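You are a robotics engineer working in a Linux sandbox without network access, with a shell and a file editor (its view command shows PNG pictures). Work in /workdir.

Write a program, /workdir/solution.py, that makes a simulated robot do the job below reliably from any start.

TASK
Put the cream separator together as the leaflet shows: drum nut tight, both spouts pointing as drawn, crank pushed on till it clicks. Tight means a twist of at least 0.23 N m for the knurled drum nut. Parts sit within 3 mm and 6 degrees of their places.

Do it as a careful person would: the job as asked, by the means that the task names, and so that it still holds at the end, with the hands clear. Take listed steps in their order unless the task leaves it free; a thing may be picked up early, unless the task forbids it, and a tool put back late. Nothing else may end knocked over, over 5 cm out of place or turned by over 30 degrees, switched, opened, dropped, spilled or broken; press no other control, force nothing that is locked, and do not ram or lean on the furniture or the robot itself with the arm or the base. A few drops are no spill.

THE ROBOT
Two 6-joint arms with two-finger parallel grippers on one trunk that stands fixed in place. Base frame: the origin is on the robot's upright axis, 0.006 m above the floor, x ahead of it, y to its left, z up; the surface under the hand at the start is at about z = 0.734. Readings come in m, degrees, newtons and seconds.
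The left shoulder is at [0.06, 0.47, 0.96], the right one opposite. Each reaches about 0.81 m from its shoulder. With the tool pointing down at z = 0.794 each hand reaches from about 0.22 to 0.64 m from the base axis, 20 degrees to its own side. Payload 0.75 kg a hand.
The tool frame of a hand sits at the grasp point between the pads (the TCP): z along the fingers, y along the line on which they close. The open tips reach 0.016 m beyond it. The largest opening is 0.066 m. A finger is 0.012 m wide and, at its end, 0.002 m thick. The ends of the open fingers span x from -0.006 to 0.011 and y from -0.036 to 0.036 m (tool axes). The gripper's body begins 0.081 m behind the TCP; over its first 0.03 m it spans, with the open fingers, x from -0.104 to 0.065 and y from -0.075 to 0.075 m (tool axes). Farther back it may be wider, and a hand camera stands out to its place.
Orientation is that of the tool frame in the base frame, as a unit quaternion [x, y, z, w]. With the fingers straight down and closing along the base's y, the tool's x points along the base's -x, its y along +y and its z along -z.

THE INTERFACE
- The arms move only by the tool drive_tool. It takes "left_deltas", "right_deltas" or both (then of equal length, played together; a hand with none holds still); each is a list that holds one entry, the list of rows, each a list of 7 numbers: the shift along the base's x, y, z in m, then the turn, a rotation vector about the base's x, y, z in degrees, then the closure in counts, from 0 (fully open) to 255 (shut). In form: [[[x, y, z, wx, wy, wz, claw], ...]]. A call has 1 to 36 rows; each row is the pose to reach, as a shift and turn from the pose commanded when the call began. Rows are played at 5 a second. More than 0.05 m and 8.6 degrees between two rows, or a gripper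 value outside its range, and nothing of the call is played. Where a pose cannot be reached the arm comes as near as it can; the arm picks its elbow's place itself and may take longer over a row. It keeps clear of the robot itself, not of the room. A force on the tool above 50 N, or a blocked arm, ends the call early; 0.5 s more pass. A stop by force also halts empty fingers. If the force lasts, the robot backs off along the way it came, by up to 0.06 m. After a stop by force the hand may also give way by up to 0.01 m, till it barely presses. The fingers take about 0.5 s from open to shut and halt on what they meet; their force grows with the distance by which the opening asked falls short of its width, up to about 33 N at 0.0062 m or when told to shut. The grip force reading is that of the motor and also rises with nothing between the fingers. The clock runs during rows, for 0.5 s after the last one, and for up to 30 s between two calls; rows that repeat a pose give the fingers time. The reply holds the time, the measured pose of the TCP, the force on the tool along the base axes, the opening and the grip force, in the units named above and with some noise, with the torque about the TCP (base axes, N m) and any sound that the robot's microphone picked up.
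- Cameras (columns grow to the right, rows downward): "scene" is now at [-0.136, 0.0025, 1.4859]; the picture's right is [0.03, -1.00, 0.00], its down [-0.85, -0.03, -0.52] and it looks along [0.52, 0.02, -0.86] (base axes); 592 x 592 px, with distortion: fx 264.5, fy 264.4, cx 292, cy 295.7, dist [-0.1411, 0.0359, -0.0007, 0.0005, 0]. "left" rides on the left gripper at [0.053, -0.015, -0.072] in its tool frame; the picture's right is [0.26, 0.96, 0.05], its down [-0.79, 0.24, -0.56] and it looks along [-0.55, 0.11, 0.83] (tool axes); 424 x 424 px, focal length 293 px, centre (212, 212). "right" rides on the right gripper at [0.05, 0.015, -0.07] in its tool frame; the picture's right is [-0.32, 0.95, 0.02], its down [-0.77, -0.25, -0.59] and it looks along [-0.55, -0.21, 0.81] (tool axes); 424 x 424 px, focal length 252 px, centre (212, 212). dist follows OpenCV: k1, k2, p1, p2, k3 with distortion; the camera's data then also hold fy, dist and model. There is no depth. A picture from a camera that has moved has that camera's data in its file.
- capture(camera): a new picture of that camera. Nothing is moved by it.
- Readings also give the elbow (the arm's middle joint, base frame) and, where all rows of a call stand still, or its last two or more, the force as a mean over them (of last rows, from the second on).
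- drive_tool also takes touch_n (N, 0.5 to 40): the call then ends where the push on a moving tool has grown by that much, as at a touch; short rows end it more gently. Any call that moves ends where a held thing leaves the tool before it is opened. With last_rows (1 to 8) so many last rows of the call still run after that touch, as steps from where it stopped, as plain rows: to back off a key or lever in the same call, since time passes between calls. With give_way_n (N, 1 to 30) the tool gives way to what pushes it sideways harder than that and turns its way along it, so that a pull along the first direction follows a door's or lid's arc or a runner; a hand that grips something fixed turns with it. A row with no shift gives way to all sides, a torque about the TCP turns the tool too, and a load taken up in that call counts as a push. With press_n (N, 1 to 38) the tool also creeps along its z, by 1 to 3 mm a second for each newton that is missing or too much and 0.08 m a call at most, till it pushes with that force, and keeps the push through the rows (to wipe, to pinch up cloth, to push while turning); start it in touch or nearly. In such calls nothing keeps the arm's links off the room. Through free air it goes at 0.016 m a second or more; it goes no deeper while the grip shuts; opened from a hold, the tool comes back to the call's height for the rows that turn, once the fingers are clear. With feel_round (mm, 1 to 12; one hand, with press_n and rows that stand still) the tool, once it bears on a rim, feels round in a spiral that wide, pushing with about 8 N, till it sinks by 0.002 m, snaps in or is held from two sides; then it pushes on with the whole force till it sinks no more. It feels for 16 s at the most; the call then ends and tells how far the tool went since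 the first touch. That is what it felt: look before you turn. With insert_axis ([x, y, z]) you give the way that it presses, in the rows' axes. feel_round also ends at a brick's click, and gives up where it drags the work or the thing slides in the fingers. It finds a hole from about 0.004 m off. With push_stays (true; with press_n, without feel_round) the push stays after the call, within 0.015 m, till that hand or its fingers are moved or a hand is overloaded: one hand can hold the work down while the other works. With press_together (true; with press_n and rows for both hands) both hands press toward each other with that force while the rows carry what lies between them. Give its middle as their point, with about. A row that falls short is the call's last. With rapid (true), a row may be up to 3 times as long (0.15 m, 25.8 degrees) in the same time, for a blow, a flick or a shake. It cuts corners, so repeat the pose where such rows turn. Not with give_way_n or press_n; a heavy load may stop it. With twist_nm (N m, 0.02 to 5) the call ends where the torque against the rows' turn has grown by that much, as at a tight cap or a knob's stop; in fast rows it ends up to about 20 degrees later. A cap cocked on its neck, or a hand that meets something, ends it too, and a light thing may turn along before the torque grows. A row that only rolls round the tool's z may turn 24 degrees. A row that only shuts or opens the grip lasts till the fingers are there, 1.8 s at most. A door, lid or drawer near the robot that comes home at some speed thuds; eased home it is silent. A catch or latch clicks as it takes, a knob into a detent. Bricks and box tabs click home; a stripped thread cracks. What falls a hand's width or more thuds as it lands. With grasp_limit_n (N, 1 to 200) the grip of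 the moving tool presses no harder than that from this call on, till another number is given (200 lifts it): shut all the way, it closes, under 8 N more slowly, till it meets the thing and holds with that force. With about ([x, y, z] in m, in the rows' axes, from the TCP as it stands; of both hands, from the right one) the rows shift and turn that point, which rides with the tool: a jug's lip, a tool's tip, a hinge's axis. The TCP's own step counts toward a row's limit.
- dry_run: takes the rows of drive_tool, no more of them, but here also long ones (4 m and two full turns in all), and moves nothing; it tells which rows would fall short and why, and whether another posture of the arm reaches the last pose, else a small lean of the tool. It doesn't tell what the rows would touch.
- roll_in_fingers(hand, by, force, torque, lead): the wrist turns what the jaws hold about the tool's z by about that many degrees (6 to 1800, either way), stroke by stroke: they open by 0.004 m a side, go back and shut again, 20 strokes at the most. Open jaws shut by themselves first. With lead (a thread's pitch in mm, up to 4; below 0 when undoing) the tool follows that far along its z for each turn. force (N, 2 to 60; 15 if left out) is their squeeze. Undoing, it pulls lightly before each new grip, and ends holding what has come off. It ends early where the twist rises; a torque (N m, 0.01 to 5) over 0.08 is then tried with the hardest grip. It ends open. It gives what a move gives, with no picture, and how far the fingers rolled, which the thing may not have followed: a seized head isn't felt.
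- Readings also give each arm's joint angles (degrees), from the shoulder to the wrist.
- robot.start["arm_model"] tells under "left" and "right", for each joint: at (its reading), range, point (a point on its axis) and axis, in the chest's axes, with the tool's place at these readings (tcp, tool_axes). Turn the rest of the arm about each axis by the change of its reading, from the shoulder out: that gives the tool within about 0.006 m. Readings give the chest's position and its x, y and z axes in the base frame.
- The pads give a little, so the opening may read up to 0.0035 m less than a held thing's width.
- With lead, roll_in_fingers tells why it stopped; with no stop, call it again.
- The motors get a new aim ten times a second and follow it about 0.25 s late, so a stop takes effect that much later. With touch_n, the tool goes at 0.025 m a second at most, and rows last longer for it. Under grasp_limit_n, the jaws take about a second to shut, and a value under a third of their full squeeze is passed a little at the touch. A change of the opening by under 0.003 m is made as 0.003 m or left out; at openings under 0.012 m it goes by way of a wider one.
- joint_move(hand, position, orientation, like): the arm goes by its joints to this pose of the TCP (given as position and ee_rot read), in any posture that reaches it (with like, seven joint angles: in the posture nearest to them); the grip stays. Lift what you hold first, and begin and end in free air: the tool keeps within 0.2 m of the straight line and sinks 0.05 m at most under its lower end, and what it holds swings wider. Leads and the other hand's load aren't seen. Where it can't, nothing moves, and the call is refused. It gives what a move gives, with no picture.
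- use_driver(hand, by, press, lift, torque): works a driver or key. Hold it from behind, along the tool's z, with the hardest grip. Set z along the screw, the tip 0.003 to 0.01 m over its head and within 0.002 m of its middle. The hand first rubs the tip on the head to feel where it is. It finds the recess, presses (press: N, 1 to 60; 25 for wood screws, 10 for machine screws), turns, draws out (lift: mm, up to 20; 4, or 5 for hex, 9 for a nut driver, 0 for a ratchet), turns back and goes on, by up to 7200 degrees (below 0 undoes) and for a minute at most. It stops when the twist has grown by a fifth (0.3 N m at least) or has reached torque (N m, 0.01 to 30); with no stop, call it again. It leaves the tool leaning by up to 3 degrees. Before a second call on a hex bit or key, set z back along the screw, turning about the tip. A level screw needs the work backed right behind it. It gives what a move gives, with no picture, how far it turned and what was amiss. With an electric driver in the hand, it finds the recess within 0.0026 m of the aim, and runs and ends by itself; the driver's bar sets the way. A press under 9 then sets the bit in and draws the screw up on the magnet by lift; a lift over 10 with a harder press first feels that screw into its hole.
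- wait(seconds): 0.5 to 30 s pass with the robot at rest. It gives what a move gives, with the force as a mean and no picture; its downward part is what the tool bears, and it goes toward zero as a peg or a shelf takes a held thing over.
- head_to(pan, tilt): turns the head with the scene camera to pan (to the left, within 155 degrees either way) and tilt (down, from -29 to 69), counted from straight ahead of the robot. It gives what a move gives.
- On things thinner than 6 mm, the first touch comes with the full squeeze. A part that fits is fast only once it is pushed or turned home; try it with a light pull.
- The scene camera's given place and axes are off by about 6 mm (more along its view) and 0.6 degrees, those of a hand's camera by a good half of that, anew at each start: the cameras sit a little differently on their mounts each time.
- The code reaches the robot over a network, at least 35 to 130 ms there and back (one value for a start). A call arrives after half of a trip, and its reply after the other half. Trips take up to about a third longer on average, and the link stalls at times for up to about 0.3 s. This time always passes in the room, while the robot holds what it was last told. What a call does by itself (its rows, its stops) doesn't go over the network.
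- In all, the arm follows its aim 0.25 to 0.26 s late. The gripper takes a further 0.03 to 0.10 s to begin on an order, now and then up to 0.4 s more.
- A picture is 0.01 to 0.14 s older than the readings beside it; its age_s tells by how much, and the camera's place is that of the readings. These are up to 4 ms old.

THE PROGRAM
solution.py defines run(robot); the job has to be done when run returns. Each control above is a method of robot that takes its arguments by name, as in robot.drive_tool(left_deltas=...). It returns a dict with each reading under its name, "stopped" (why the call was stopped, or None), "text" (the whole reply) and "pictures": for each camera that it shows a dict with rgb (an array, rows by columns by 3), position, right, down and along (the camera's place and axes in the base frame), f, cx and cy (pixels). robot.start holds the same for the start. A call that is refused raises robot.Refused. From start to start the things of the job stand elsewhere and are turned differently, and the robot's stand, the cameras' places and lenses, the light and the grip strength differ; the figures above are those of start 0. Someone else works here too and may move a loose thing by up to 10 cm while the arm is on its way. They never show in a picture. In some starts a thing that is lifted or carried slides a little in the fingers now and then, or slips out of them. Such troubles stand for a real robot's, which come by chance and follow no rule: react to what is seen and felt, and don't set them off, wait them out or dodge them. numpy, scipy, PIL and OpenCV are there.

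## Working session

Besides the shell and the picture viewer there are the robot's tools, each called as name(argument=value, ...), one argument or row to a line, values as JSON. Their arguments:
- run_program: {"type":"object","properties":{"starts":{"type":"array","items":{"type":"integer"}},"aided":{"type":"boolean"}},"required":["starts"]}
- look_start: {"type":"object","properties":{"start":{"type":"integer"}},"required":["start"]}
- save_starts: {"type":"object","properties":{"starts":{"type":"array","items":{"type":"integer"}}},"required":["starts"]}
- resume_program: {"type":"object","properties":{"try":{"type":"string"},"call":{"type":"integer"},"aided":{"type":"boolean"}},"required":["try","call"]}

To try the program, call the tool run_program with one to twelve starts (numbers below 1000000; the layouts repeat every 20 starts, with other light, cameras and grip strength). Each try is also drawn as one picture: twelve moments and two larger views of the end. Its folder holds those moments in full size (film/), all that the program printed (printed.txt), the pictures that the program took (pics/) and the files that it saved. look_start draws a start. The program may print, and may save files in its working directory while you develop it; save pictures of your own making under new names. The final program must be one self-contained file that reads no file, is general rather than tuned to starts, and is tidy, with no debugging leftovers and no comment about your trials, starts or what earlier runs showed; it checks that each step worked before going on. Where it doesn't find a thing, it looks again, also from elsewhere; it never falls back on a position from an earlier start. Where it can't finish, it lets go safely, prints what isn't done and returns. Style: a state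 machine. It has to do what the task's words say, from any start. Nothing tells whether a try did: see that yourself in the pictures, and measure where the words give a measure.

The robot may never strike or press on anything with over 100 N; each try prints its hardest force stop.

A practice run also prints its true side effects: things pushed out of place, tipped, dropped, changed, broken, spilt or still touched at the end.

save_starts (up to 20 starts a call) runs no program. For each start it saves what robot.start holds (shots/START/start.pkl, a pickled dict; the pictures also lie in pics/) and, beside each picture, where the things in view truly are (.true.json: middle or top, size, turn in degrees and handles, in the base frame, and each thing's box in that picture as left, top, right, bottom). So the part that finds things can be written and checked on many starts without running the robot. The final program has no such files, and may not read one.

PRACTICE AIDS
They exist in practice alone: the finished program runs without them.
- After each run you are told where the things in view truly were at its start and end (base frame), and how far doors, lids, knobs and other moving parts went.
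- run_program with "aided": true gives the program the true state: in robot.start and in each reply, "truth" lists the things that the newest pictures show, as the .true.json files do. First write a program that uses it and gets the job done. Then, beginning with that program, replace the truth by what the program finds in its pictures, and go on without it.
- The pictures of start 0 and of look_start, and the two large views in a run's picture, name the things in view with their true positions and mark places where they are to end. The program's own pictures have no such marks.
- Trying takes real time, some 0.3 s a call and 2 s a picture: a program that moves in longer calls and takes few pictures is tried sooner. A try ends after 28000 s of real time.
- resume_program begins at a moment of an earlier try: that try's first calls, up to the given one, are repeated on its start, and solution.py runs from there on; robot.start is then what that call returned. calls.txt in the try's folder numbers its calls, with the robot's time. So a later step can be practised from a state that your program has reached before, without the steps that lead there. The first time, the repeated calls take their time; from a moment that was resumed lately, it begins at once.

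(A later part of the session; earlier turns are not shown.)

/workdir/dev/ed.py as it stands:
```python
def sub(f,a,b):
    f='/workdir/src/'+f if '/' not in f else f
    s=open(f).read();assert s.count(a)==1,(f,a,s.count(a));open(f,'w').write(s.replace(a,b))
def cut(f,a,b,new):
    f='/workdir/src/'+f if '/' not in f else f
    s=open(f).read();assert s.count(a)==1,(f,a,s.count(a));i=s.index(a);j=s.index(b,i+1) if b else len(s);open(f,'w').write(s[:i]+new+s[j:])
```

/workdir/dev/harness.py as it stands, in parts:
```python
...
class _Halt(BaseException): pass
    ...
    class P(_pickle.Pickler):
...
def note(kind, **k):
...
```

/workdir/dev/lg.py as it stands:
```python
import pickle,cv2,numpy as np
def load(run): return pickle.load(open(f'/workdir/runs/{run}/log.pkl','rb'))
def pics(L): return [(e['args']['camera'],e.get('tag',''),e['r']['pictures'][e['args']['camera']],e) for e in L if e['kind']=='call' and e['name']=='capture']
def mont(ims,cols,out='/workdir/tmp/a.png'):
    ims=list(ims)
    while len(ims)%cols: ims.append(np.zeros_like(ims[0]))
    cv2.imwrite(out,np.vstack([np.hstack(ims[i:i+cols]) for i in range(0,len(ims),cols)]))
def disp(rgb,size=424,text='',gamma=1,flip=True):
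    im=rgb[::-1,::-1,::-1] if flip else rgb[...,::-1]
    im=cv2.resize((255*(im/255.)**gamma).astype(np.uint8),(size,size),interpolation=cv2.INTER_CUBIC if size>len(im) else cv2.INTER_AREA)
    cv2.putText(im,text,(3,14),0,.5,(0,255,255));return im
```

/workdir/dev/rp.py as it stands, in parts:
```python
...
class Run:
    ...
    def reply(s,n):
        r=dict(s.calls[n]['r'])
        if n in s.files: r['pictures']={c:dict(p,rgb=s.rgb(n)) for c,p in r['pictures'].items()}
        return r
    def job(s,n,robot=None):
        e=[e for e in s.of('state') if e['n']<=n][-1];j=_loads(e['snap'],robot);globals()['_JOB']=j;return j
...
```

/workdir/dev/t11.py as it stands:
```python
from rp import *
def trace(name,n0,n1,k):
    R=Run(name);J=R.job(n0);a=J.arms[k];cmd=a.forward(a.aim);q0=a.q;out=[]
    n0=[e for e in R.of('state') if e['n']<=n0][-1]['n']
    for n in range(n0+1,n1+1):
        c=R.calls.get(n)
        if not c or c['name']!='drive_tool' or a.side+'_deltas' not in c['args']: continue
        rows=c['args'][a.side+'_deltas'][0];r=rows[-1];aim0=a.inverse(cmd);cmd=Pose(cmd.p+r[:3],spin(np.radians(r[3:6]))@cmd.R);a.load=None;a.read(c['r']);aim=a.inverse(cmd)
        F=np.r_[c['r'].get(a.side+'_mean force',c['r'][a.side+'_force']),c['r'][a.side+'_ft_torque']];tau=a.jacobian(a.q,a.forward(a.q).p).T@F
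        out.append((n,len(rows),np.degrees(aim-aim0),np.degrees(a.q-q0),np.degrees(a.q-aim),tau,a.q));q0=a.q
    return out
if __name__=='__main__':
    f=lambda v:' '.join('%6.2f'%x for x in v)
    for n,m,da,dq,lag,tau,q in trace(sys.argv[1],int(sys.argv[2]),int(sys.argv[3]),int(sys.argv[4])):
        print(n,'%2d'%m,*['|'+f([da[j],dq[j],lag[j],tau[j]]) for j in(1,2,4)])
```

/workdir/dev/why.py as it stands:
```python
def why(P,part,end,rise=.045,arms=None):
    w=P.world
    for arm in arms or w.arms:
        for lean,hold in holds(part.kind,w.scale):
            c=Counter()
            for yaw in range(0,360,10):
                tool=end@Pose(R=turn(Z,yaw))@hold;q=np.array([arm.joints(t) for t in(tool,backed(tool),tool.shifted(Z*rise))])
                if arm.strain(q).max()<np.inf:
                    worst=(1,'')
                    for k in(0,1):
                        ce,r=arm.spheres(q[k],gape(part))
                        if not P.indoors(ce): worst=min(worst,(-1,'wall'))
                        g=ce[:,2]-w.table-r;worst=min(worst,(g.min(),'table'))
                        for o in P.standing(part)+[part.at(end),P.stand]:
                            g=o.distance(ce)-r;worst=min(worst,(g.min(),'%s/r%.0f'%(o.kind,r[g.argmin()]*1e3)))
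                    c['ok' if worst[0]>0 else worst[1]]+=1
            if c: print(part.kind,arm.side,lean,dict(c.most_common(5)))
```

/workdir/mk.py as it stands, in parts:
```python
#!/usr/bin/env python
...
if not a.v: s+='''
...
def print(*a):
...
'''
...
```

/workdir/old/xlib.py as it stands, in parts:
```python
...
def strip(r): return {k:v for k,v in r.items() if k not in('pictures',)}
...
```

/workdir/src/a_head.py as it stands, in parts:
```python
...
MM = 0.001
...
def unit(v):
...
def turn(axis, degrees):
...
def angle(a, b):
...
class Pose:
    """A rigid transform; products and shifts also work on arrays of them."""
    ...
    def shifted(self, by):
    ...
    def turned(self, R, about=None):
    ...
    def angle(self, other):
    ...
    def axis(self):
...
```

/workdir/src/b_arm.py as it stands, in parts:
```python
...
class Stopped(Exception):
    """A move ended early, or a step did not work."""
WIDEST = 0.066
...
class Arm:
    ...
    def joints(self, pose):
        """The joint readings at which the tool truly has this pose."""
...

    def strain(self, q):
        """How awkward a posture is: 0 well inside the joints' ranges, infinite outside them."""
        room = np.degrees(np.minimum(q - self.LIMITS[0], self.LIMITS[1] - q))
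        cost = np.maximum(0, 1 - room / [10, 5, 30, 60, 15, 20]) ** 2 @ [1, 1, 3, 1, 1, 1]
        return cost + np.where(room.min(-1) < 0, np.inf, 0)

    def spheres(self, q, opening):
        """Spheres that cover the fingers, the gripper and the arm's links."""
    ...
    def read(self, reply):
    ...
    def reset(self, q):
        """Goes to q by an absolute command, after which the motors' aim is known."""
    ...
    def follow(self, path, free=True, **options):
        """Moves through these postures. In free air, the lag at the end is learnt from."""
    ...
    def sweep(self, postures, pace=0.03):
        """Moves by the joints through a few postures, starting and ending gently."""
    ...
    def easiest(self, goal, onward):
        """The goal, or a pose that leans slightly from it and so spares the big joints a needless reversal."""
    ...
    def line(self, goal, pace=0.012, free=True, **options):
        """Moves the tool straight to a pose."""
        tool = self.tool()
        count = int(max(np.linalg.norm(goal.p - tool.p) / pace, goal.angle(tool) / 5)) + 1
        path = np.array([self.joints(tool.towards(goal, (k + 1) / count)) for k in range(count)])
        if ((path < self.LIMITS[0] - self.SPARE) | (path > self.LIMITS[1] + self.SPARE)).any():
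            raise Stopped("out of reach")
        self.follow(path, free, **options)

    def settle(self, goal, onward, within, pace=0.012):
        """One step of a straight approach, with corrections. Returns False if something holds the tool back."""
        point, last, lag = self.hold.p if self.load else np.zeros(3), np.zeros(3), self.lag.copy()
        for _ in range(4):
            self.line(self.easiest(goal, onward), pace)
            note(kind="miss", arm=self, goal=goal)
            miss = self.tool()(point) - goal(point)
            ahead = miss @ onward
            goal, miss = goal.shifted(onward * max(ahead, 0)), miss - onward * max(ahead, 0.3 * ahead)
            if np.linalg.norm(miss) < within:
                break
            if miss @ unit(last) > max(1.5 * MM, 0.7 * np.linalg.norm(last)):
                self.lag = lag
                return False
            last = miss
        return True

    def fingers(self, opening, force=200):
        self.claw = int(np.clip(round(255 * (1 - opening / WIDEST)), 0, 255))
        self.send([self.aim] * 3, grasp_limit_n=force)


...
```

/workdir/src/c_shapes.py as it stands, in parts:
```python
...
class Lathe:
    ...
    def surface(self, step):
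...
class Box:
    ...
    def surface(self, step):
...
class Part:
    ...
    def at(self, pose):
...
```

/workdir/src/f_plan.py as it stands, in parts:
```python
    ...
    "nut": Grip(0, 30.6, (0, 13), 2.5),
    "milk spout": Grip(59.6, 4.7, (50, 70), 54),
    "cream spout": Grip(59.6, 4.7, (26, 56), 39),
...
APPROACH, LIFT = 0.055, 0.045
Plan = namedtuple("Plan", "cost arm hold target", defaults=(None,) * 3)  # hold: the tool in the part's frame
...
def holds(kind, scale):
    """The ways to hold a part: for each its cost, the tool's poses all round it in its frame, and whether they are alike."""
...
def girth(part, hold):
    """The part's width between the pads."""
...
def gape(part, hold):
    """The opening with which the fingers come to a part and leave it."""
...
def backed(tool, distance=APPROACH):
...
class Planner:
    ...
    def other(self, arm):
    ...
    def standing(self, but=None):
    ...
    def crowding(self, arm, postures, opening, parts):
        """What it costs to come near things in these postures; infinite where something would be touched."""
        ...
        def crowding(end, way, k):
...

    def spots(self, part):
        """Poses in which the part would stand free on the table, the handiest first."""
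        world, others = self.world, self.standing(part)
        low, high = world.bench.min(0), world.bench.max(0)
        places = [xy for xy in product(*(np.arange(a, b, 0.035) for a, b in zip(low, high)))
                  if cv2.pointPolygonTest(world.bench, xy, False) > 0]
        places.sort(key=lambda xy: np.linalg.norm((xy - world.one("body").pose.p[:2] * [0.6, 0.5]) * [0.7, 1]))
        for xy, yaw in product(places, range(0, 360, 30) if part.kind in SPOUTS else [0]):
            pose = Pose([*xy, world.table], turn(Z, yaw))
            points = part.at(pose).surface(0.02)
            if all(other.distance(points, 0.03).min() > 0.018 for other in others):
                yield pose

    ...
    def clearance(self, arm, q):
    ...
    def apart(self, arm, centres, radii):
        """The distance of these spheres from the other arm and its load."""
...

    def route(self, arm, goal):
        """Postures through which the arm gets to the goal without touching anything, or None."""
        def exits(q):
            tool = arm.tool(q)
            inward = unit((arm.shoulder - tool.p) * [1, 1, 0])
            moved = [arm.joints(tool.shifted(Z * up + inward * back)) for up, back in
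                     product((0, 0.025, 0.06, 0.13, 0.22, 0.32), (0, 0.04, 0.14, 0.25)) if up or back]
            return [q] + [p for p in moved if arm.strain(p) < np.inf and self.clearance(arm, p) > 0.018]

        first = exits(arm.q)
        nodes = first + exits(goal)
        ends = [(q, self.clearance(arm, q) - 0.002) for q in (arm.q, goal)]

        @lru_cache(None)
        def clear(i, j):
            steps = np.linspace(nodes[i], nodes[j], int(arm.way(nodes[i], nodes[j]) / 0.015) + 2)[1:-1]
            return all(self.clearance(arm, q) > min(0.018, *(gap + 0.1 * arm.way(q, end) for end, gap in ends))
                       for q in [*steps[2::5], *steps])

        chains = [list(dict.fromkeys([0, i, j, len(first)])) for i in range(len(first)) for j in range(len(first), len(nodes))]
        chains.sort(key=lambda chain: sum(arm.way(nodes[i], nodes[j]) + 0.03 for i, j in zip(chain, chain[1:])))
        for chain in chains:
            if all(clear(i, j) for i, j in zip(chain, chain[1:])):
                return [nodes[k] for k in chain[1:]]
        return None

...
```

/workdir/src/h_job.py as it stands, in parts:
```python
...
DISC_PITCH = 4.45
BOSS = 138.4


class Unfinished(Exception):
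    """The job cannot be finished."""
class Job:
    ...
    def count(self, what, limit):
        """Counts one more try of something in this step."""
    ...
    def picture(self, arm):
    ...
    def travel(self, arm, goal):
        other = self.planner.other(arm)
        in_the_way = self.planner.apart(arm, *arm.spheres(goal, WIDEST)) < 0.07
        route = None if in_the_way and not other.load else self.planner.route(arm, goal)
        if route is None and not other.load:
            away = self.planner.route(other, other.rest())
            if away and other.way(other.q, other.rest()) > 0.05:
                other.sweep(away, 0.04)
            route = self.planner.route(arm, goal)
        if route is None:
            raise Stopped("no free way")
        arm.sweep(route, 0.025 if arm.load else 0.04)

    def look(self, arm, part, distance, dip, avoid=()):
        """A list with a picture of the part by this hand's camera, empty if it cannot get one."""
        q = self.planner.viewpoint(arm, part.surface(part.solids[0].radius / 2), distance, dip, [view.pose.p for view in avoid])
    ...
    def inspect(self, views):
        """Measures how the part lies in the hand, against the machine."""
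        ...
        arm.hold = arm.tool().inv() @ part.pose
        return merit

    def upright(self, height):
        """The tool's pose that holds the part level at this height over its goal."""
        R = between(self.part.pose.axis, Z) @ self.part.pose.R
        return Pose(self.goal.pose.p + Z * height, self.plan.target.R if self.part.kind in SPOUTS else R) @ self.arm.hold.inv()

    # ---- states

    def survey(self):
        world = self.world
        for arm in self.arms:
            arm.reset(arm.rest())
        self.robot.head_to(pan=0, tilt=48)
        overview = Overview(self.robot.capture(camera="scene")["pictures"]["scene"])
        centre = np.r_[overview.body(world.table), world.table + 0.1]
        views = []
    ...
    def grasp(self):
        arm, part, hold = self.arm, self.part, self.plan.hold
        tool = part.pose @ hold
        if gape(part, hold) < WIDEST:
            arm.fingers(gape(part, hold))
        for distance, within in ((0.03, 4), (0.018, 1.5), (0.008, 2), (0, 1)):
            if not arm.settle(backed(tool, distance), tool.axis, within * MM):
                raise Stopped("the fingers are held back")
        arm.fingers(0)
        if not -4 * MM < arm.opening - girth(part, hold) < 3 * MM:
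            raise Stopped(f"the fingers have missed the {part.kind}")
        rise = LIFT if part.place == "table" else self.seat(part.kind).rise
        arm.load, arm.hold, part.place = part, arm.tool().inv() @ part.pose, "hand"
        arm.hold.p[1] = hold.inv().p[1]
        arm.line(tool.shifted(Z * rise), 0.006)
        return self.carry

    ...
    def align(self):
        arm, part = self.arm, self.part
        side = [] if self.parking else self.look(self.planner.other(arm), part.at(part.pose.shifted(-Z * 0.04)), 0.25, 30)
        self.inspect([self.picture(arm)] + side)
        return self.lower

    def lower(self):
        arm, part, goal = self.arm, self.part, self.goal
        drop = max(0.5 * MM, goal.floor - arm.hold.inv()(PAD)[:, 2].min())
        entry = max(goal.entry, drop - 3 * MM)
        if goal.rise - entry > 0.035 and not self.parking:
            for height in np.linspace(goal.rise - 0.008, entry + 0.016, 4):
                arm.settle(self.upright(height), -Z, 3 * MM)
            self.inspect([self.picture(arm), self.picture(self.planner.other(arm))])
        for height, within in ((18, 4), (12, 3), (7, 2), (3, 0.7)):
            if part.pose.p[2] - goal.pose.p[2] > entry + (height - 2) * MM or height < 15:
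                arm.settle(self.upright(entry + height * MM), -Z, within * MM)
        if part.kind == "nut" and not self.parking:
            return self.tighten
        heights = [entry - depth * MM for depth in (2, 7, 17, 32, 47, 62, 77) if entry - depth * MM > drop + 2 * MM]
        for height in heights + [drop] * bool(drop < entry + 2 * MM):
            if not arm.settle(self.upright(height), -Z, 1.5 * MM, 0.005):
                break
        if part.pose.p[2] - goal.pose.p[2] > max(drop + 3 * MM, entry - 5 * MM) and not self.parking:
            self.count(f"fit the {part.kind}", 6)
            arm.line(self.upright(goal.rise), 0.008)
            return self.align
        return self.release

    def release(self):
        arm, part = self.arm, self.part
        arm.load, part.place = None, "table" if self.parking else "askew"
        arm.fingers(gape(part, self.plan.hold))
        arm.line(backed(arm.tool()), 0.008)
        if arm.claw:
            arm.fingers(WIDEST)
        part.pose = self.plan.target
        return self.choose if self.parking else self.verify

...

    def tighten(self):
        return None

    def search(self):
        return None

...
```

```bash
cd /workdir/dev
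python - <<'EOF'
from ed import *
f='f_plan.py'
sub(f,'''    def spots(self''','''    def stroke(self, nut):
        """The hand that can turn the nut farthest at one go, and its holds from the first to the last, clockwise."""
        best = (0, None, [])
        for arm, (cost, hold, _) in product(self.world.arms, holds(nut.kind, nut.scale)):
            q, back = arm.joints(nut.pose @ hold), arm.joints(backed(nut.pose @ hold))
            easy = np.maximum(arm.strain(q), arm.strain(back)) < 2.2
            easy[easy] = [self.crowding(arm, [posture], gape(nut, hold[0]), self.standing(nut)) < 2 for posture in q[easy]]
            for first in np.flatnonzero(easy):
                run = [first]
                while len(run) < 19 and easy[run[-1] - 1] and abs(q[run[-1] - 1] - q[run[-1]]).max() < 0.5:
                    run.append(run[-1] - 1)
                merit = (len(run) - 1) / (1 + 3 * cost) - arm.strain(q[run]).mean()
                best = max(best, (merit, arm, [hold[k] for k in run]), key=lambda option: option[0])
        return best[1:]

    def spots(self''')
f='b_arm.py'
sub(f,'''    def fingers(self''','''    def twist(self, tool, centre, degrees, pace, torque):
        """Turns the tool clockwise about an upright axis. Returns how far it got if the torque stopped it, else None."""
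        turns = np.linspace(0, degrees, int(degrees / pace) + 2)[1:]
        try:
            self.follow([self.joints(tool.turned(turn(Z, -by), centre)) for by in turns], False, twist_nm=torque)
        except Stopped as reason:
            if "torque" not in str(reason):
                raise
            return self.tool().angle(tool)
        return None

    def fingers(self''')
f='h_job.py'
sub(f,'''            return self.tighten
''','''            return self.engage
''')
sub(f,'BOSS = 138.4','BOSS = 138.4\nTHREAD_PITCH = 1.5\nTWIST = 0.36  # N m: with a margin over what counts as tight')
cut(f,'''    def tighten(self)''','    def search','''    def engage(self):
        """Presses the nut lightly on the spindle while turning it, and sees whether it has taken the thread."""
        arm, nut, goal = self.arm, self.part, self.goal
        for depth in (0, 3, 6):
            tool = self.upright(goal.entry - depth * MM)
            arm.line(tool, free=False)
            note(kind="miss", arm=arm, goal=tool)
        easy = [arm.strain(arm.joints(tool.turned(turn(Z, -by), goal.pose.p))) < 3 for by in range(10, 100, 10)]
        if easy[0]:
            arm.twist(tool, goal.pose.p, 10 * (easy + [False]).index(False), 5, TWIST)
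        self.inspect([self.picture(arm), self.picture(self.planner.other(arm))])
        if nut.pose.p[2] - goal.pose.p[2] > goal.entry - 2 * MM:
            self.count("start the nut", 8)
            arm.line(self.upright(goal.rise), 0.005)
            return self.align
        self.let_go()
        nut.place, nut.pose = "thread", Pose([*goal.pose.p[:2], nut.pose.p[2]])
        return self.tighten

    def tighten(self):
        """Runs the nut down stroke by stroke, till the torque has stopped the hand twice at the same place."""
        nut, seat = self.part, self.goal.pose
        arm, stroke = self.planner.stroke(nut)
        if not arm:
            raise Unfinished("no hand can turn the nut")
        self.plan, span, stopped = Plan(0, arm, stroke[0], seat), 10 * (len(stroke) - 1), None
        self.travel(arm, arm.joints(backed(nut.pose @ stroke[0])))
        self.advance(nut.pose @ stroke[0])
        while True:
            self.count("tighten the nut", 4000 // span)
            self.pinch()
            sinks = THREAD_PITCH * MM * nut.scale * span / 360
            nearly = nut.pose.p[2] - sinks < seat.p[2] + MM
            before, stopped = stopped, arm.twist(nut.pose @ stroke[0], seat.p, span, 3 if nearly else 7, TWIST)
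            note(kind="stroke", span=span, stopped=stopped, left=(nut.pose.p[2] - seat.p[2]) / MM, T=arm.reply[arm.side + "_ft_torque"])
            if before is not None and stopped is not None and stopped < 20:
                break
            if stopped is None:
                nut.pose.p[2] = max(seat.p[2], nut.pose.p[2] - sinks)
            arm.fingers(gape(nut, stroke[0]))
            arm.follow([arm.joints(nut.pose @ hold) for hold in stroke[int((stopped or span) / 10)::-1]])
            arm.settle(nut.pose @ stroke[0], 0 * Z, 1.5 * MM)
        self.let_go()
        return self.verify

''')
cut(f,'''        if gape(part, hold) < WIDEST:''','        rise = LIFT','''        self.advance(tool)
        self.pinch()
''')
cut(f,'''        arm, part = self.arm, self.part
        arm.load, part.place = None''','''        return self.choose if self.parking''','''        self.let_go()
        self.part.place, self.part.pose = "table" if self.parking else "askew", self.plan.target
''')
sub(f,'''    # ---- states
''','''    def advance(self, tool):
        """Brings the open fingers round the part, along the tool's axis."""
        if gape(self.part, self.plan.hold) < WIDEST:
            self.arm.fingers(gape(self.part, self.plan.hold))
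        for distance, within in ((30, 4), (18, 1.5), (8, 2), (0, 1)):
            if not self.arm.settle(backed(tool, distance * MM), tool.axis, within * MM):
                raise Stopped("the fingers are held back")

    def pinch(self):
        self.arm.fingers(0)
        if not -4 * MM < self.arm.opening - girth(self.part, self.plan.hold) < 3 * MM:
            raise Stopped(f"the fingers have missed the {self.part.kind}")

    def let_go(self):
        arm = self.arm
        arm.load, self.part.place = None, "askew"
        arm.fingers(gape(self.part, self.plan.hold))
        arm.line(backed(arm.tool()), 0.008)
        if arm.claw:
            arm.fingers(WIDEST)

    # ---- states
''')
sub(f,'''        arm.sweep(route, 0.025 if arm.load else 0.04)
''','''        arm.sweep(route, 0.025 if arm.load else 0.04)
        if arm.adrift and self.planner.clearance(arm, goal) > 0.025:
            arm.reset(goal)
''')
EOF
cd ..; ./mk.py -r 015_start5 443 engage -u 'job.done==19'
```

```text
tighten 12
```

resume_program(
  try="015_start5",
  call=443,
  aided=true,
)

```text
start 5: the program ran to its end; ended at 785 s after 7 calls; force stops 0; side effects: the hand isn't clear of sep cover; picture: runs/016_start5/film.png
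truly, at the start (base frame, m): rubber sealing ring middle [0.453, -0.168, 0.753], turned -100.0 degrees; disc carrier middle [0.322, 0.101, 0.77], turned 7.0 degrees; cone disc middle [0.234, 0.454, 0.77], turned -55.0 degrees; cone disc middle [0.256, 0.375, 0.77], turned 20.0 degrees; cone disc middle [0.278, 0.295, 0.77], turned 130.0 degrees; cone disc middle [0.299, 0.216, 0.77], turned 59.0 degrees; cone disc middle [0.314, 0.476, 0.77], turned 16.0 degrees; cone disc middle [0.335, 0.397, 0.77], turned 66.0 degrees; cone disc middle [0.357, 0.317, 0.77], turned -83.0 degrees; cone disc middle [0.379, 0.238, 0.77], turned -179.0 degrees; brass top disc middle [0.295, 0.572, 0.753], turned 173.0 degrees; drum cover middle [0.366, 0.01, 0.776], turned -97.0 degrees; white milk spout middle [0.622, 0.122, 0.772], turned 31.0 degrees; yellow cream spout middle [0.609, -0.09, 0.765], turned 113.0 degrees; float chamber middle [0.507, 0.403, 0.759], turned -20.0 degrees; red float middle [0.434, -0.026, 0.751], turned 64.0 degrees
truly, at the end (base frame, m): rubber sealing ring middle [0.458, 0.083, 0.865], turned 9.0 degrees; drum cover middle [0.458, 0.083, 0.904], turned -90.0 degrees; white milk spout middle [0.622, 0.122, 0.772], turned 31.0 degrees; yellow cream spout middle [0.609, -0.09, 0.765], turned 113.0 degrees; float chamber middle [0.507, 0.403, 0.759], turned -20.0 degrees; red float middle [0.434, -0.026, 0.751], turned 64.0 degrees; milk tank middle [0.647, -0.349, 0.782], turned -72.0 degrees; white tap plug middle [0.287, -0.147, 0.795], turned 125.0 degrees; knurled drum nut middle [0.458, 0.083, 0.953], turned -109.0 degrees; crank handle middle [0.454, -0.328, 0.75], turned 156.0 degrees; plug holder middle [0.287, -0.147, 0.756], turned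 -92.0 degrees; ring rest middle [0.449, -0.168, 0.745], turned -93.0 degrees; drying board middle [0.306, 0.346, 0.761], turned -75.0 degrees
engage: out of reach
wall 12 cpu 1 calls 450
```

```bash
cd /workdir; cat > o.sh <<'EOF'
#!/bin/bash
# o.sh RUN:START n0 n1 [m] : log lines between these calls (m: with misses)
python - "$@" <<'PY'
import sys,re,glob
r=sys.argv[1].replace(':','_start');n0,n1=int(sys.argv[2]),int(sys.argv[3]);m=len(sys.argv)>4;n=0;pre=''
for l in open(glob.glob(f'/workdir/runs/{r}/out.txt')[0]):
    k=re.match(r'\s*\[(\d+)\]',l)
    if k:n=int(k.group(1))
    if not n0<=n<=n1 or('] miss' in l and not m):continue
    l=re.sub(r'np.float64|cpu \d+| T \[.*' if '] miss' in l else r'np.float64|cpu \d+','',l);l=re.sub(r'(\.\d\d)\d{4,}',r'\1',l);l=re.sub(r'\s+',' ',l).strip().replace('[ ','[').replace(' ]',']')
    k=re.match(r'\[(\d+)\] ([A-Z_]+) ',l)
    if k: pre+=(l if k.group(2)=='CHOOSE' else '%s %s'%k.groups())+' ';continue
    if '] stop {' in l: continue
    print(pre+l[:220]);pre=''
print(pre)
PY
EOF
chmod +x o.sh; ./o.sh 016:5 0 9999
```

```text
443 ENGAGE track nut [448, 449] merit 75 75 75 moved [0.3 0.3 0.6] [0.9 -0.8 0.2] on body [0.4 0.7 223.]
engage: out of reach
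450 RECOVER wall 12 calls 450
```

```bash
cd /workdir/dev; python - <<'EOF'
from ed import *
f='f_plan.py'
sub(f,'''    def route(self''','''    def escape(self, arm):
        """Where the hand goes to get clear of the work: straight back, or another way if that is barred."""
        tool = arm.tool()
        inward = unit((arm.shoulder - tool.p) * [1, 1, 0])
        options = []
        for rank, way in enumerate(unit([-tool.axis, Z - tool.axis, Z, 2 * Z + inward, inward - tool.axis, inward])):
            path = [arm.joints(tool.shifted(way * distance)) for distance in (0.006, 0.014, 0.028, APPROACH)]
            brushes = sum(max(0, -self.clearance(arm, q)) for q in path)
            options.append((brushes + rank * MM + (not arm.reaches(path)), tool.shifted(way * APPROACH)))
        return min(options, key=lambda option: option[0])[1]

    def route(self''')
f='b_arm.py'
sub(f,'''        if ((path < self.LIMITS[0] - self.SPARE) | (path > self.LIMITS[1] + self.SPARE)).any():''','''        if not self.reaches(path):''')
sub(f,'''    def strain(self''','''    def reaches(self, path):
        return ((path > self.LIMITS[0] - self.SPARE) & (path < self.LIMITS[1] + self.SPARE)).all()

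    def strain(self''')
f='h_job.py'
sub(f,'arm.line(backed(arm.tool()), 0.008)','arm.line(self.planner.escape(arm), 0.008)')
sub(f,'''arm.strain(arm.joints(tool.turned(turn(Z, -by), goal.pose.p))) < 3 for by in range(10, 100, 10)]''','''arm.strain(arm.joints(backed(tool).turned(turn(Z, -by), goal.pose.p))) < 3 for by in range(10, 70, 10)]''')
EOF
cd ..; ./mk.py -r 015_start5 443 engage -u 'job.done==19'
```

```text
tighten 12
```

resume_program(
  try="015_start5",
  call=443,
  aided=true,
)

```text
start 5: the program ran to its end; ended at 806 s after 15 calls; force stops 0; side effects: the hand isn't clear of sep nut; picture: runs/017_start5/film.png
truly, at the start (base frame, m): rubber sealing ring middle [0.453, -0.168, 0.753], turned -100.0 degrees; disc carrier middle [0.322, 0.101, 0.77], turned 7.0 degrees; cone disc middle [0.234, 0.454, 0.77], turned -55.0 degrees; cone disc middle [0.256, 0.375, 0.77], turned 20.0 degrees; cone disc middle [0.278, 0.295, 0.77], turned 130.0 degrees; cone disc middle [0.299, 0.216, 0.77], turned 59.0 degrees; cone disc middle [0.314, 0.476, 0.77], turned 16.0 degrees; cone disc middle [0.335, 0.397, 0.77], turned 66.0 degrees; cone disc middle [0.357, 0.317, 0.77], turned -83.0 degrees; cone disc middle [0.379, 0.238, 0.77], turned -179.0 degrees; brass top disc middle [0.295, 0.572, 0.753], turned 173.0 degrees; drum cover middle [0.366, 0.01, 0.776], turned -97.0 degrees; white milk spout middle [0.622, 0.122, 0.772], turned 31.0 degrees; yellow cream spout middle [0.609, -0.09, 0.765], turned 113.0 degrees; float chamber middle [0.507, 0.403, 0.759], turned -20.0 degrees; red float middle [0.434, -0.026, 0.751], turned 64.0 degrees
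truly, at the end (base frame, m): rubber sealing ring middle [0.458, 0.083, 0.865], turned 9.0 degrees; drum cover middle [0.458, 0.083, 0.904], turned -90.0 degrees; white milk spout middle [0.622, 0.122, 0.772], turned 31.0 degrees; yellow cream spout middle [0.609, -0.09, 0.765], turned 113.0 degrees; float chamber middle [0.507, 0.403, 0.759], turned -20.0 degrees; red float middle [0.434, -0.026, 0.751], turned 64.0 degrees; milk tank middle [0.647, -0.349, 0.782], turned -72.0 degrees; white tap plug middle [0.287, -0.147, 0.795], turned 125.0 degrees; knurled drum nut middle [0.458, 0.083, 0.953], turned -79.0 degrees; crank handle middle [0.454, -0.328, 0.75], turned 156.0 degrees; ring rest middle [0.449, -0.168, 0.745], turned -93.0 degrees; plug holder middle [0.287, -0.147, 0.756], turned -92.0 degrees; drying board middle [0.306, 0.346, 0.761], turned -75.0 degrees
tighten: the fingers are held back
wall 27 cpu 1 calls 458
```

```bash
cd /workdir; ./o.sh 017:5 0 9999
```

```text
443 ENGAGE track nut [448, 449] merit 66 66 66 66 moved [0.2 0.5 0.6] [1.3 -0.2 0.6] on body [0. 1.1 223.3]
452 TIGHTEN tighten: the fingers are held back
458 RECOVER wall 27 calls 458
```

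```bash
cd /workdir; ./o.sh 017:5 452 9999 m; cd dev; python t11.py 017:5 452 460 0
```

```text
452 TIGHTEN [456] miss [-0.3 -0.9 -2.3] 0.1deg open 42.8 F [26.7 -4.2 4.7]
[457] miss [0.2 0.3 2.4] 0.3deg open 42.8 F [22.8 -5.2 3.7]
[458] miss [0.3 0.5 2.3] 0.2deg open 42.8 F [19.9 -4.1 3.2]
tighten: the fingers are held back
458 RECOVER wall 27 calls 458

454 31 | -2.88  -0.85   2.06   1.20 |  5.53   4.86   0.78  -0.12 | -2.75  -2.69  -0.27  -1.04
455  3 |  0.00   0.02   2.08   0.07 |  0.00  -0.02   0.75  -2.19 |  0.00   0.02  -0.25  -2.91
456  4 | -0.43  -0.56   1.96  -1.35 |  5.61   6.30   1.44  -5.40 | -4.80  -5.24  -0.69  -5.16
457  2 | -0.01  -0.10   1.87  -1.10 |  1.68   1.38   1.14  -4.70 | -1.84  -1.66  -0.51  -4.43
458  2 | -0.02   0.06   1.94  -0.87 |  0.39  -0.12   0.63  -4.00 | -0.28   0.07  -0.16  -3.77
```

```bash
cd /workdir/dev; python - <<'EOF'
from ed import *
f='b_arm.py'
cut(f,'''        point, last, lag =''','    def twist','''        point, misses, lag = self.hold.p if self.load else np.zeros(3), [], self.lag.copy()
        for _ in range(5):
            self.line(self.easiest(goal, onward), pace)
            note(kind="miss", arm=self, goal=goal)
            miss = self.tool()(point) - goal(point)
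            ahead = miss @ onward
            if np.linalg.norm(miss - onward * max(ahead, 0.3 * ahead)) < within:
                break
            goal = goal.shifted(onward * max(ahead, 0))
            misses.append(miss - onward * max(ahead, 0))
            if len(misses) > 1 and np.linalg.norm(sum(misses)) > 9 * MM and misses[-1] @ misses[-2] > 0.7 * misses[-2] @ misses[-2]:
                self.lag = lag
                return False
        return True

''')
EOF
cd ..; ./mk.py -r 017_start5 452 -u 'job.done==19'
```

```text
tighten 12
```

resume_program(
  try="017_start5",
  call=452,
  aided=true,
)

```text
start 5: the program ran to its end; ended at 1160 s after 122 calls; force stops 0; side effects: sep skim is still touched; picture: runs/018_start5/film.png
truly, at the start (base frame, m): rubber sealing ring middle [0.453, -0.168, 0.753], turned -100.0 degrees; disc carrier middle [0.322, 0.101, 0.77], turned 7.0 degrees; cone disc middle [0.234, 0.454, 0.77], turned -55.0 degrees; cone disc middle [0.256, 0.375, 0.77], turned 20.0 degrees; cone disc middle [0.278, 0.295, 0.77], turned 130.0 degrees; cone disc middle [0.299, 0.216, 0.77], turned 59.0 degrees; cone disc middle [0.314, 0.476, 0.77], turned 16.0 degrees; cone disc middle [0.335, 0.397, 0.77], turned 66.0 degrees; cone disc middle [0.357, 0.317, 0.77], turned -83.0 degrees; cone disc middle [0.379, 0.238, 0.77], turned -179.0 degrees; brass top disc middle [0.295, 0.572, 0.753], turned 173.0 degrees; drum cover middle [0.366, 0.01, 0.776], turned -97.0 degrees; white milk spout middle [0.622, 0.122, 0.772], turned 31.0 degrees; yellow cream spout middle [0.609, -0.09, 0.765], turned 113.0 degrees; float chamber middle [0.507, 0.403, 0.759], turned -20.0 degrees; red float middle [0.434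, -0.026, 0.751], turned 64.0 degrees
truly, at the end (base frame, m): rubber sealing ring middle [0.458, 0.083, 0.865], turned 8.0 degrees; drum cover middle [0.458, 0.083, 0.904], turned -92.0 degrees; white milk spout middle [0.627, 0.12, 0.772], turned 32.0 degrees; yellow cream spout middle [0.609, -0.09, 0.765], turned 113.0 degrees; float chamber middle [0.507, 0.403, 0.759], turned -20.0 degrees; red float middle [0.434, -0.026, 0.751], turned 64.0 degrees; milk tank middle [0.647, -0.349, 0.782], turned -72.0 degrees; white tap plug middle [0.287, -0.147, 0.795], turned 125.0 degrees; knurled drum nut middle [0.458, 0.083, 0.946], turned -3.0 degrees; crank handle middle [0.454, -0.328, 0.75], turned 156.0 degrees; drying board middle [0.306, 0.346, 0.761], turned -75.0 degrees; ring rest middle [0.449, -0.168, 0.745], turned -93.0 degrees; plug holder middle [0.287, -0.147, 0.756], turned -92.0 degrees; leaflet middle [0.723, 0.534, 0.874], turned -83.0 degrees
grasp: the fingers are held back
wall 378 cpu 9 calls 574
```

```bash
cd /workdir; ./o.sh 018:5 0 9999
```

```text
452 TIGHTEN [461] stroke {'span': 150, 'stopped': None, 'left': (7.33), 'T': [-0.32, -0.52, 0.22]}
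[466] stroke {'span': 150, 'stopped': None, 'left': (6.75), 'T': [-0.06, -0.44, 0.23]}
[473] stroke {'span': 150, 'stopped': None, 'left': (6.17), 'T': [0.03, -0.32, 0.21]}
[478] stroke {'span': 150, 'stopped': None, 'left': (5.59), 'T': [-0.01, -0.37, 0.22]}
[483] stroke {'span': 150, 'stopped': None, 'left': (5.00), 'T': [-0.05, -0.38, 0.21]}
[488] stroke {'span': 150, 'stopped': None, 'left': (4.42), 'T': [-0.04, -0.44, 0.17]}
[493] stroke {'span': 150, 'stopped': None, 'left': (3.84), 'T': [-0.09, -0.43, 0.18]}
[500] stroke {'span': 150, 'stopped': None, 'left': (3.26), 'T': [-0.18, -0.59, 0.21]}
[505] stroke {'span': 150, 'stopped': None, 'left': (2.68), 'T': [-0.22, -0.64, 0.21]}
[510] stroke {'span': 150, 'stopped': None, 'left': (2.09), 'T': [-0.28, -0.59, 0.18]}
[516] stroke {'span': 150, 'stopped': None, 'left': (1.51), 'T': [-0.06, -0.34, 0.19]}
[522] stroke {'span': 150, 'stopped': None, 'left': (0.93), 'T': [-0.28, -0.24, 0.72]}
[528] stroke {'span': 150, 'stopped': None, 'left': (0.35), 'T': [0.09, -0.12, 0.68]}
[533] >> stopped in row 3 (left hand): the torque grew by the amount asked; the commanded pose is now the measured one
[533] stroke {'span': 150, 'stopped': 1.13, 'left': (0.0), 'T': [-0.27, -0.19, -0.29]}
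[539] stroke {'span': 150, 'stopped': None, 'left': (0.0), 'T': [-0.34, -0.56, 0.44]}
[545] stroke {'span': 150, 'stopped': None, 'left': (0.0), 'T': [-0.21, -0.34, 0.74]}
[550] >> stopped in row 3 (left hand): the torque grew by the amount asked; the commanded pose is now the measured one
[550] stroke {'span': 150, 'stopped': 0.72, 'left': (0.0), 'T': [-0.31, -0.36, -0.23]}
[556] >> stopped in row 2 (left hand): the torque grew by the amount asked; the commanded pose is now the measured one
[556] stroke {'span': 150, 'stopped': 0.45, 'left': (0.0), 'T': [-0.27, -0.18, -0.24]}
559 VERIFY track nut [560, 561] merit 69 68 69 69 69 69 15 20 moved [-0.6 -0.4 0.6] [-1.2 -0.3 0.] on body [-0.6 -0.3 216.]
[561] CHOOSE 13 milk spout plan 1.20 left lean 15 q [-28. -27. 47. -16. 65. 67.] [-73. -42. 75. 13. 48. -51.]
561 APPROACH track milk spout [564] merit 73 73 73 moved [1.6 -0.2 -1.] [0. -0. -0.1] on body
564 GRASP grasp: the fingers are held back
574 RECOVER wall 378 calls 574
```

```bash
cd /workdir; ./o.sh 018:5 564 9999 m; ./tv.py 2 600 018:5 564; python - <<'EOF'
import cv2,glob,numpy as np
a=cv2.imread('tmp/a.png');fs=sorted(glob.glob('runs/018_start5/film/*'));print([f.split('/')[-1] for f in fs][-4:])
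b=[cv2.imread(f) for f in fs[-2:]];print(b[0].shape);cv2.imwrite('tmp/a.png',np.hstack([a[:600,:600]]+[cv2.resize(x,(600*x.shape[1]//x.shape[0],600)) for x in b[-1:]]))
EOF
```

```text
564 GRASP [566] miss [-4.8 -0.6 -0.4] 0.9deg open 17.9 F [-9.7 -0.2 3.4]
[567] miss [-1. -0.4 -2.4] 0.3deg open 17.9 F [-7.8 -0.2 2.1]
[568] miss [-0.7 0.4 -0.4] 0.3deg open 17.9 F [-18.4 -0.7 1.7]
[569] miss [1.7 0. 0.4] 0.4deg open 17.9 F [5.7 0.9 4.2]
[570] miss [0.4 0.2 2.3] 0.1deg open 17.9 F [-7.8 -0.5 2.3]
[571] miss [0.3 0. 1.5] 0.2deg open 17.9 F [-3.5 0. 4.5]
[572] miss [0.8 0.1 1.5] 0.3deg open 17.9 F [-2.3 0.8 5.]
[573] miss [1. 0.1 1.3] 0.3deg open 17.9 F [0.5 0.5 5.7]
[574] miss [6. 0.3 1.3] 1.7deg open 17.9 F [1.8 1.1 5.4]
grasp: the fingers are held back
574 RECOVER wall 378 calls 574

['08_1065s.png', '09_1122s.png', '10_1122s.png', '11_1160s.png']
(400, 640, 3)
```

View /workdir/tmp/a.png

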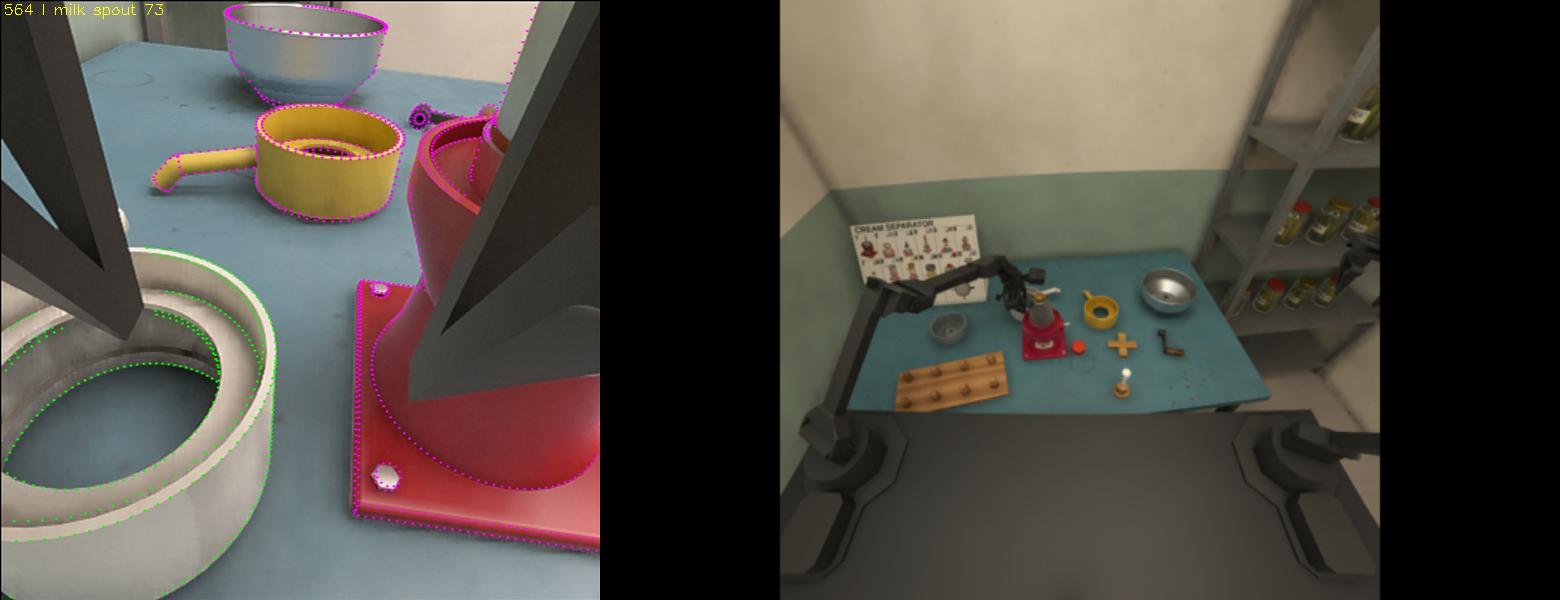

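```bash
cd /workdir/dev; python - <<'EOF'
from ed import *
f='b_arm.py'
sub(f,'''        for _ in range(5):
            self.line(self.easiest''','''        for slack in (1, 1.2, 1.5, 2, 2):
            self.line(self.easiest''')
sub(f,'max(ahead, 0.3 * ahead)) < within:','max(ahead, 0.35 * ahead)) < within * slack:')
sub('f_plan.py','(50, 70), 54)','(50, 70), 57.5)')
f='h_job.py'
sub(f,'TWIST = 0.36','TWIST = 0.3')
cut(f,'''    def tighten(self)''','    def search','''    def tighten(self):
        """Runs the nut down stroke by stroke, till it has twice withstood the full twist."""
        nut, seat = self.part, self.goal.pose
        arm, stroke = self.planner.stroke(nut)
        if not arm:
            raise Unfinished("no hand can turn the nut")
        self.plan, span = Plan(0, arm, stroke[0], seat), 10 * (len(stroke) - 1)
        self.travel(arm, arm.joints(backed(nut.pose @ stroke[0])))
        self.advance(nut.pose @ stroke[0])
        torques, firm = [], 0
        while True:
            self.count("tighten the nut", 3600 // span)
            self.pinch()
            degrees, sinks = min(span, 20) if firm else span, THREAD_PITCH * MM * span / 360
            nearly = nut.pose.p[2] - sinks < seat.p[2] + MM
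            stopped = not arm.twist(nut.pose @ stroke[0], seat.p, degrees, 3 if nearly else 7, TWIST)
            torques.append(arm.reply[arm.side + "_ft_torque"][2])
            firm += nearly and (stopped or torques[-1] - min(np.median(torques), 0.3) > TWIST)
            note(kind="stroke", degrees=degrees, stopped=stopped, left=(nut.pose.p[2] - seat.p[2]) / MM, T=torques[-1])
            if firm == 2:
                break
            if not stopped:
                nut.pose.p[2] = max(seat.p[2], nut.pose.p[2] - sinks)
            arm.fingers(gape(nut, stroke[0]))
            arm.follow([arm.joints(nut.pose @ hold) for hold in stroke[int(arm.tool().angle(nut.pose @ stroke[0]) / 10)::-1]])
            arm.settle(nut.pose @ stroke[0], 0 * Z, 1.5 * MM)
        self.let_go()
        return self.verify

''')
f='b_arm.py'
sub(f,'Returns how far it got if the torque stopped it, else None.','Returns False if the torque stopped it.')
sub(f,'''            return self.tool().angle(tool)
        return None''','''            return False
        return True''')
EOF
cd ..; ./mk.py -r 018_start5 561 -u 'job.done==19'
```

```text
choose 13
```

resume_program(
  try="018_start5",
  call=561,
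  aided=true,
)

```text
start 5: the program ran to its end; ended at 1155 s after 13 calls; force stops 0; side effects: sep skim is still touched; picture: runs/019_start5/film.png
truly, at the start (base frame, m): rubber sealing ring middle [0.453, -0.168, 0.753], turned -100.0 degrees; disc carrier middle [0.322, 0.101, 0.77], turned 7.0 degrees; cone disc middle [0.234, 0.454, 0.77], turned -55.0 degrees; cone disc middle [0.256, 0.375, 0.77], turned 20.0 degrees; cone disc middle [0.278, 0.295, 0.77], turned 130.0 degrees; cone disc middle [0.299, 0.216, 0.77], turned 59.0 degrees; cone disc middle [0.314, 0.476, 0.77], turned 16.0 degrees; cone disc middle [0.335, 0.397, 0.77], turned 66.0 degrees; cone disc middle [0.357, 0.317, 0.77], turned -83.0 degrees; cone disc middle [0.379, 0.238, 0.77], turned -179.0 degrees; brass top disc middle [0.295, 0.572, 0.753], turned 173.0 degrees; drum cover middle [0.366, 0.01, 0.776], turned -97.0 degrees; white milk spout middle [0.622, 0.122, 0.772], turned 31.0 degrees; yellow cream spout middle [0.609, -0.09, 0.765], turned 113.0 degrees; float chamber middle [0.507, 0.403, 0.759], turned -20.0 degrees; red float middle [0.434, -0.026, 0.751], turned 64.0 degrees
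truly, at the end (base frame, m): rubber sealing ring middle [0.458, 0.083, 0.865], turned 8.0 degrees; drum cover middle [0.458, 0.083, 0.904], turned -92.0 degrees; white milk spout middle [0.623, 0.126, 0.814], turned 34.0 degrees; yellow cream spout middle [0.609, -0.09, 0.765], turned 113.0 degrees; float chamber middle [0.507, 0.403, 0.759], turned -20.0 degrees; red float middle [0.434, -0.026, 0.751], turned 64.0 degrees; milk tank middle [0.647, -0.349, 0.782], turned -72.0 degrees; white tap plug middle [0.287, -0.147, 0.795], turned 125.0 degrees; knurled drum nut middle [0.458, 0.083, 0.946], turned -3.0 degrees; crank handle middle [0.454, -0.328, 0.75], turned 156.0 degrees; drying board middle [0.306, 0.346, 0.761], turned -75.0 degrees; ring rest middle [0.449, -0.168, 0.745], turned -93.0 degrees; plug holder middle [0.287, -0.147, 0.756], turned -92.0 degrees; leaflet middle [0.723, 0.534, 0.874], turned -83.0 degrees
carry: no free way
wall 32 cpu 17 calls 574
```

```bash
cd /workdir; ./o.sh 019:5 0 9999
```

```text
[561] CHOOSE 13 milk spout plan 0.34 left lean 15 q [-28. -28. 47. -16. 65. 67.] [-73. -42. 75. 13. 48. -51.]
561 APPROACH track milk spout [564] merit 75 75 73 moved [0.9 0. 0.] [0. 0. 0.] on body
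564 GRASP 574 CARRY carry: no free way
574 RECOVER wall 32 calls 574
```

```bash
cd /workdir/dev; cat >> why.py <<'EOF'
def near(P,arm,q):
    ce,r=arm.spheres(q,arm.opening)
    if arm.load:
        pts=arm.load.at(arm.tool(q)@arm.hold).surface(.02);ce=np.vstack([ce,pts]);r=np.r_[r,np.full(len(pts),.003)]
    L=[((o.distance(ce)-r).min(),o.kind,(o.distance(ce)-r).argmin()) for o in P.standing()+[P.stand]]+[((ce[:,2]-r-P.world.table).min(),'table',0),(P.apart(arm,ce,r)-.02,'other',0)]
    g,k,i=min(L);return '%s %.0f r%.0f'%(k,g*1e3,r[i]*1e3)
EOF
python - <<'EOF'
from rp import *
exec(open('why.py').read())
R=Run('019:5');J=R.job(574);P=J.planner;arm=J.arm;goal=arm.joints(J.plan.target.shifted(Z*J.goal.rise)@J.plan.hold)
for q in(arm.q,goal):
    print(np.degrees(q),near(P,arm,q));tool=arm.tool(q);inward=unit((arm.shoulder-tool.p)*[1,1,0])
    for up in(0,.025,.06,.13,.22,.32):
        print(up,[near(P,arm,p) if arm.strain(p)<np.inf else '-' for p in[arm.joints(tool.shifted(Z*up+inward*b)) for b in(0,.04,.14,.25)]])
EOF
```

```text
[-27.9 -30.8  44.4 -15.7  70.4  65.5] board 30 r50
0 ['board 30 r50', 'body 29 r3', 'board 30 r50', 'peg 1 r3']
0.025 ['board 30 r50', 'body 29 r3', 'board 30 r50', 'peg 26 r3']
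0.06 ['board 30 r50', 'body 29 r3', 'board 30 r50', 'board 30 r50']
0.13 ['board 30 r50', 'board 30 r50', 'board 30 r50', 'board 30 r50']
0.22 ['-', 'board 30 r50', 'board 30 r50', 'board 30 r50']
0.32 ['-', '-', 'board 30 r50', 'board 30 r50']
[-72.5 -46.6  72.7  11.4  54.1 -49.2] body 18 r3
0 ['body 18 r3', 'body 16 r3', 'robot -17 r3', 'robot -50 r3']
0.025 ['body 12 r3', 'body 9 r3', 'robot -14 r3', 'robot -25 r3']
0.06 ['body 22 r3', 'body 21 r3', 'robot 10 r3', 'robot 10 r3']
0.13 ['board 30 r50', 'board 30 r50', 'board 30 r50', 'board 30 r50']
0.22 ['board 30 r50', 'board 30 r50', 'board 30 r50', 'board 30 r50']
0.32 ['-', '-', 'board 30 r50', 'board 30 r50']
```

```bash
cd /workdir/dev; python - <<'EOF'
from ed import *
f='f_plan.py'
sub(f,'''            points = part.at(pose).surface(0.02)
            if all(other.distance(points, 0.03).min() > 0.018 for other in others):
''','''            points = pose(shape)
            if all(other.distance(points + Z * up, 0.03).min() > 0.018 for up in (0, 0.06, 0.12, 0.2) for other in others):
''')
sub(f,'''        world, others = self.world, self.standing(part)
''','''        world, others, shape = self.world, [*self.standing(part), self.stand], part.at(Pose()).surface(0.02)
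''')
sub(f,'def route(self, arm, goal):','def route(self, arm, goal, margin=0.018):')
sub(f,'self.clearance(arm, p) > 0.018]','self.clearance(arm, p) > margin]')
sub(f,'> min(0.018, *(gap','> min(margin, *(gap')
sub(f,'''chain[1:]]
        return None''','''chain[1:]]
        return self.route(arm, goal, 0.007) if margin > 0.01 else None''')
EOF
cd ..; ./mk.py -r 019_start5 574 carry -u 'job.done==19'
```

```text
carry 13
```

resume_program(
  try="019_start5",
  call=574,
  aided=true,
)

```text
start 5: the program ran to its end; ended at 1547 s after 280 calls; force stops 0; side effects: sep cream is still touched; picture: runs/020_start5/film.png
truly, at the start (base frame, m): rubber sealing ring middle [0.453, -0.168, 0.753], turned -100.0 degrees; disc carrier middle [0.322, 0.101, 0.77], turned 7.0 degrees; cone disc middle [0.234, 0.454, 0.77], turned -55.0 degrees; cone disc middle [0.256, 0.375, 0.77], turned 20.0 degrees; cone disc middle [0.278, 0.295, 0.77], turned 130.0 degrees; cone disc middle [0.299, 0.216, 0.77], turned 59.0 degrees; cone disc middle [0.314, 0.476, 0.77], turned 16.0 degrees; cone disc middle [0.335, 0.397, 0.77], turned 66.0 degrees; cone disc middle [0.357, 0.317, 0.77], turned -83.0 degrees; cone disc middle [0.379, 0.238, 0.77], turned -179.0 degrees; brass top disc middle [0.295, 0.572, 0.753], turned 173.0 degrees; drum cover middle [0.366, 0.01, 0.776], turned -97.0 degrees; white milk spout middle [0.622, 0.122, 0.772], turned 31.0 degrees; yellow cream spout middle [0.609, -0.09, 0.765], turned 113.0 degrees; float chamber middle [0.507, 0.403, 0.759], turned -20.0 degrees; red float middle [0.434, -0.026, 0.751], turned 64.0 degrees
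truly, at the end (base frame, m): drum cover middle [0.458, 0.083, 0.904], turned -92.0 degrees; white milk spout middle [0.445, 0.121, 0.883], turned -160.0 degrees; yellow cream spout middle [0.419, 0.078, 0.937], turned -84.0 degrees; float chamber middle [0.507, 0.403, 0.759], turned -20.0 degrees; red float middle [0.434, -0.026, 0.751], turned 64.0 degrees; milk tank middle [0.647, -0.349, 0.782], turned -72.0 degrees; white tap plug middle [0.287, -0.147, 0.795], turned 125.0 degrees; knurled drum nut middle [0.458, 0.083, 0.946], turned -3.0 degrees; crank handle middle [0.454, -0.328, 0.75], turned 156.0 degrees; plug holder middle [0.287, -0.147, 0.756], turned -92.0 degrees; drying board middle [0.306, 0.346, 0.761], turned -75.0 degrees; ring rest middle [0.449, -0.168, 0.745], turned -93.0 degrees
Giving up: too many tries to fit the cream spout.
wall 383 cpu 28 calls 854
```

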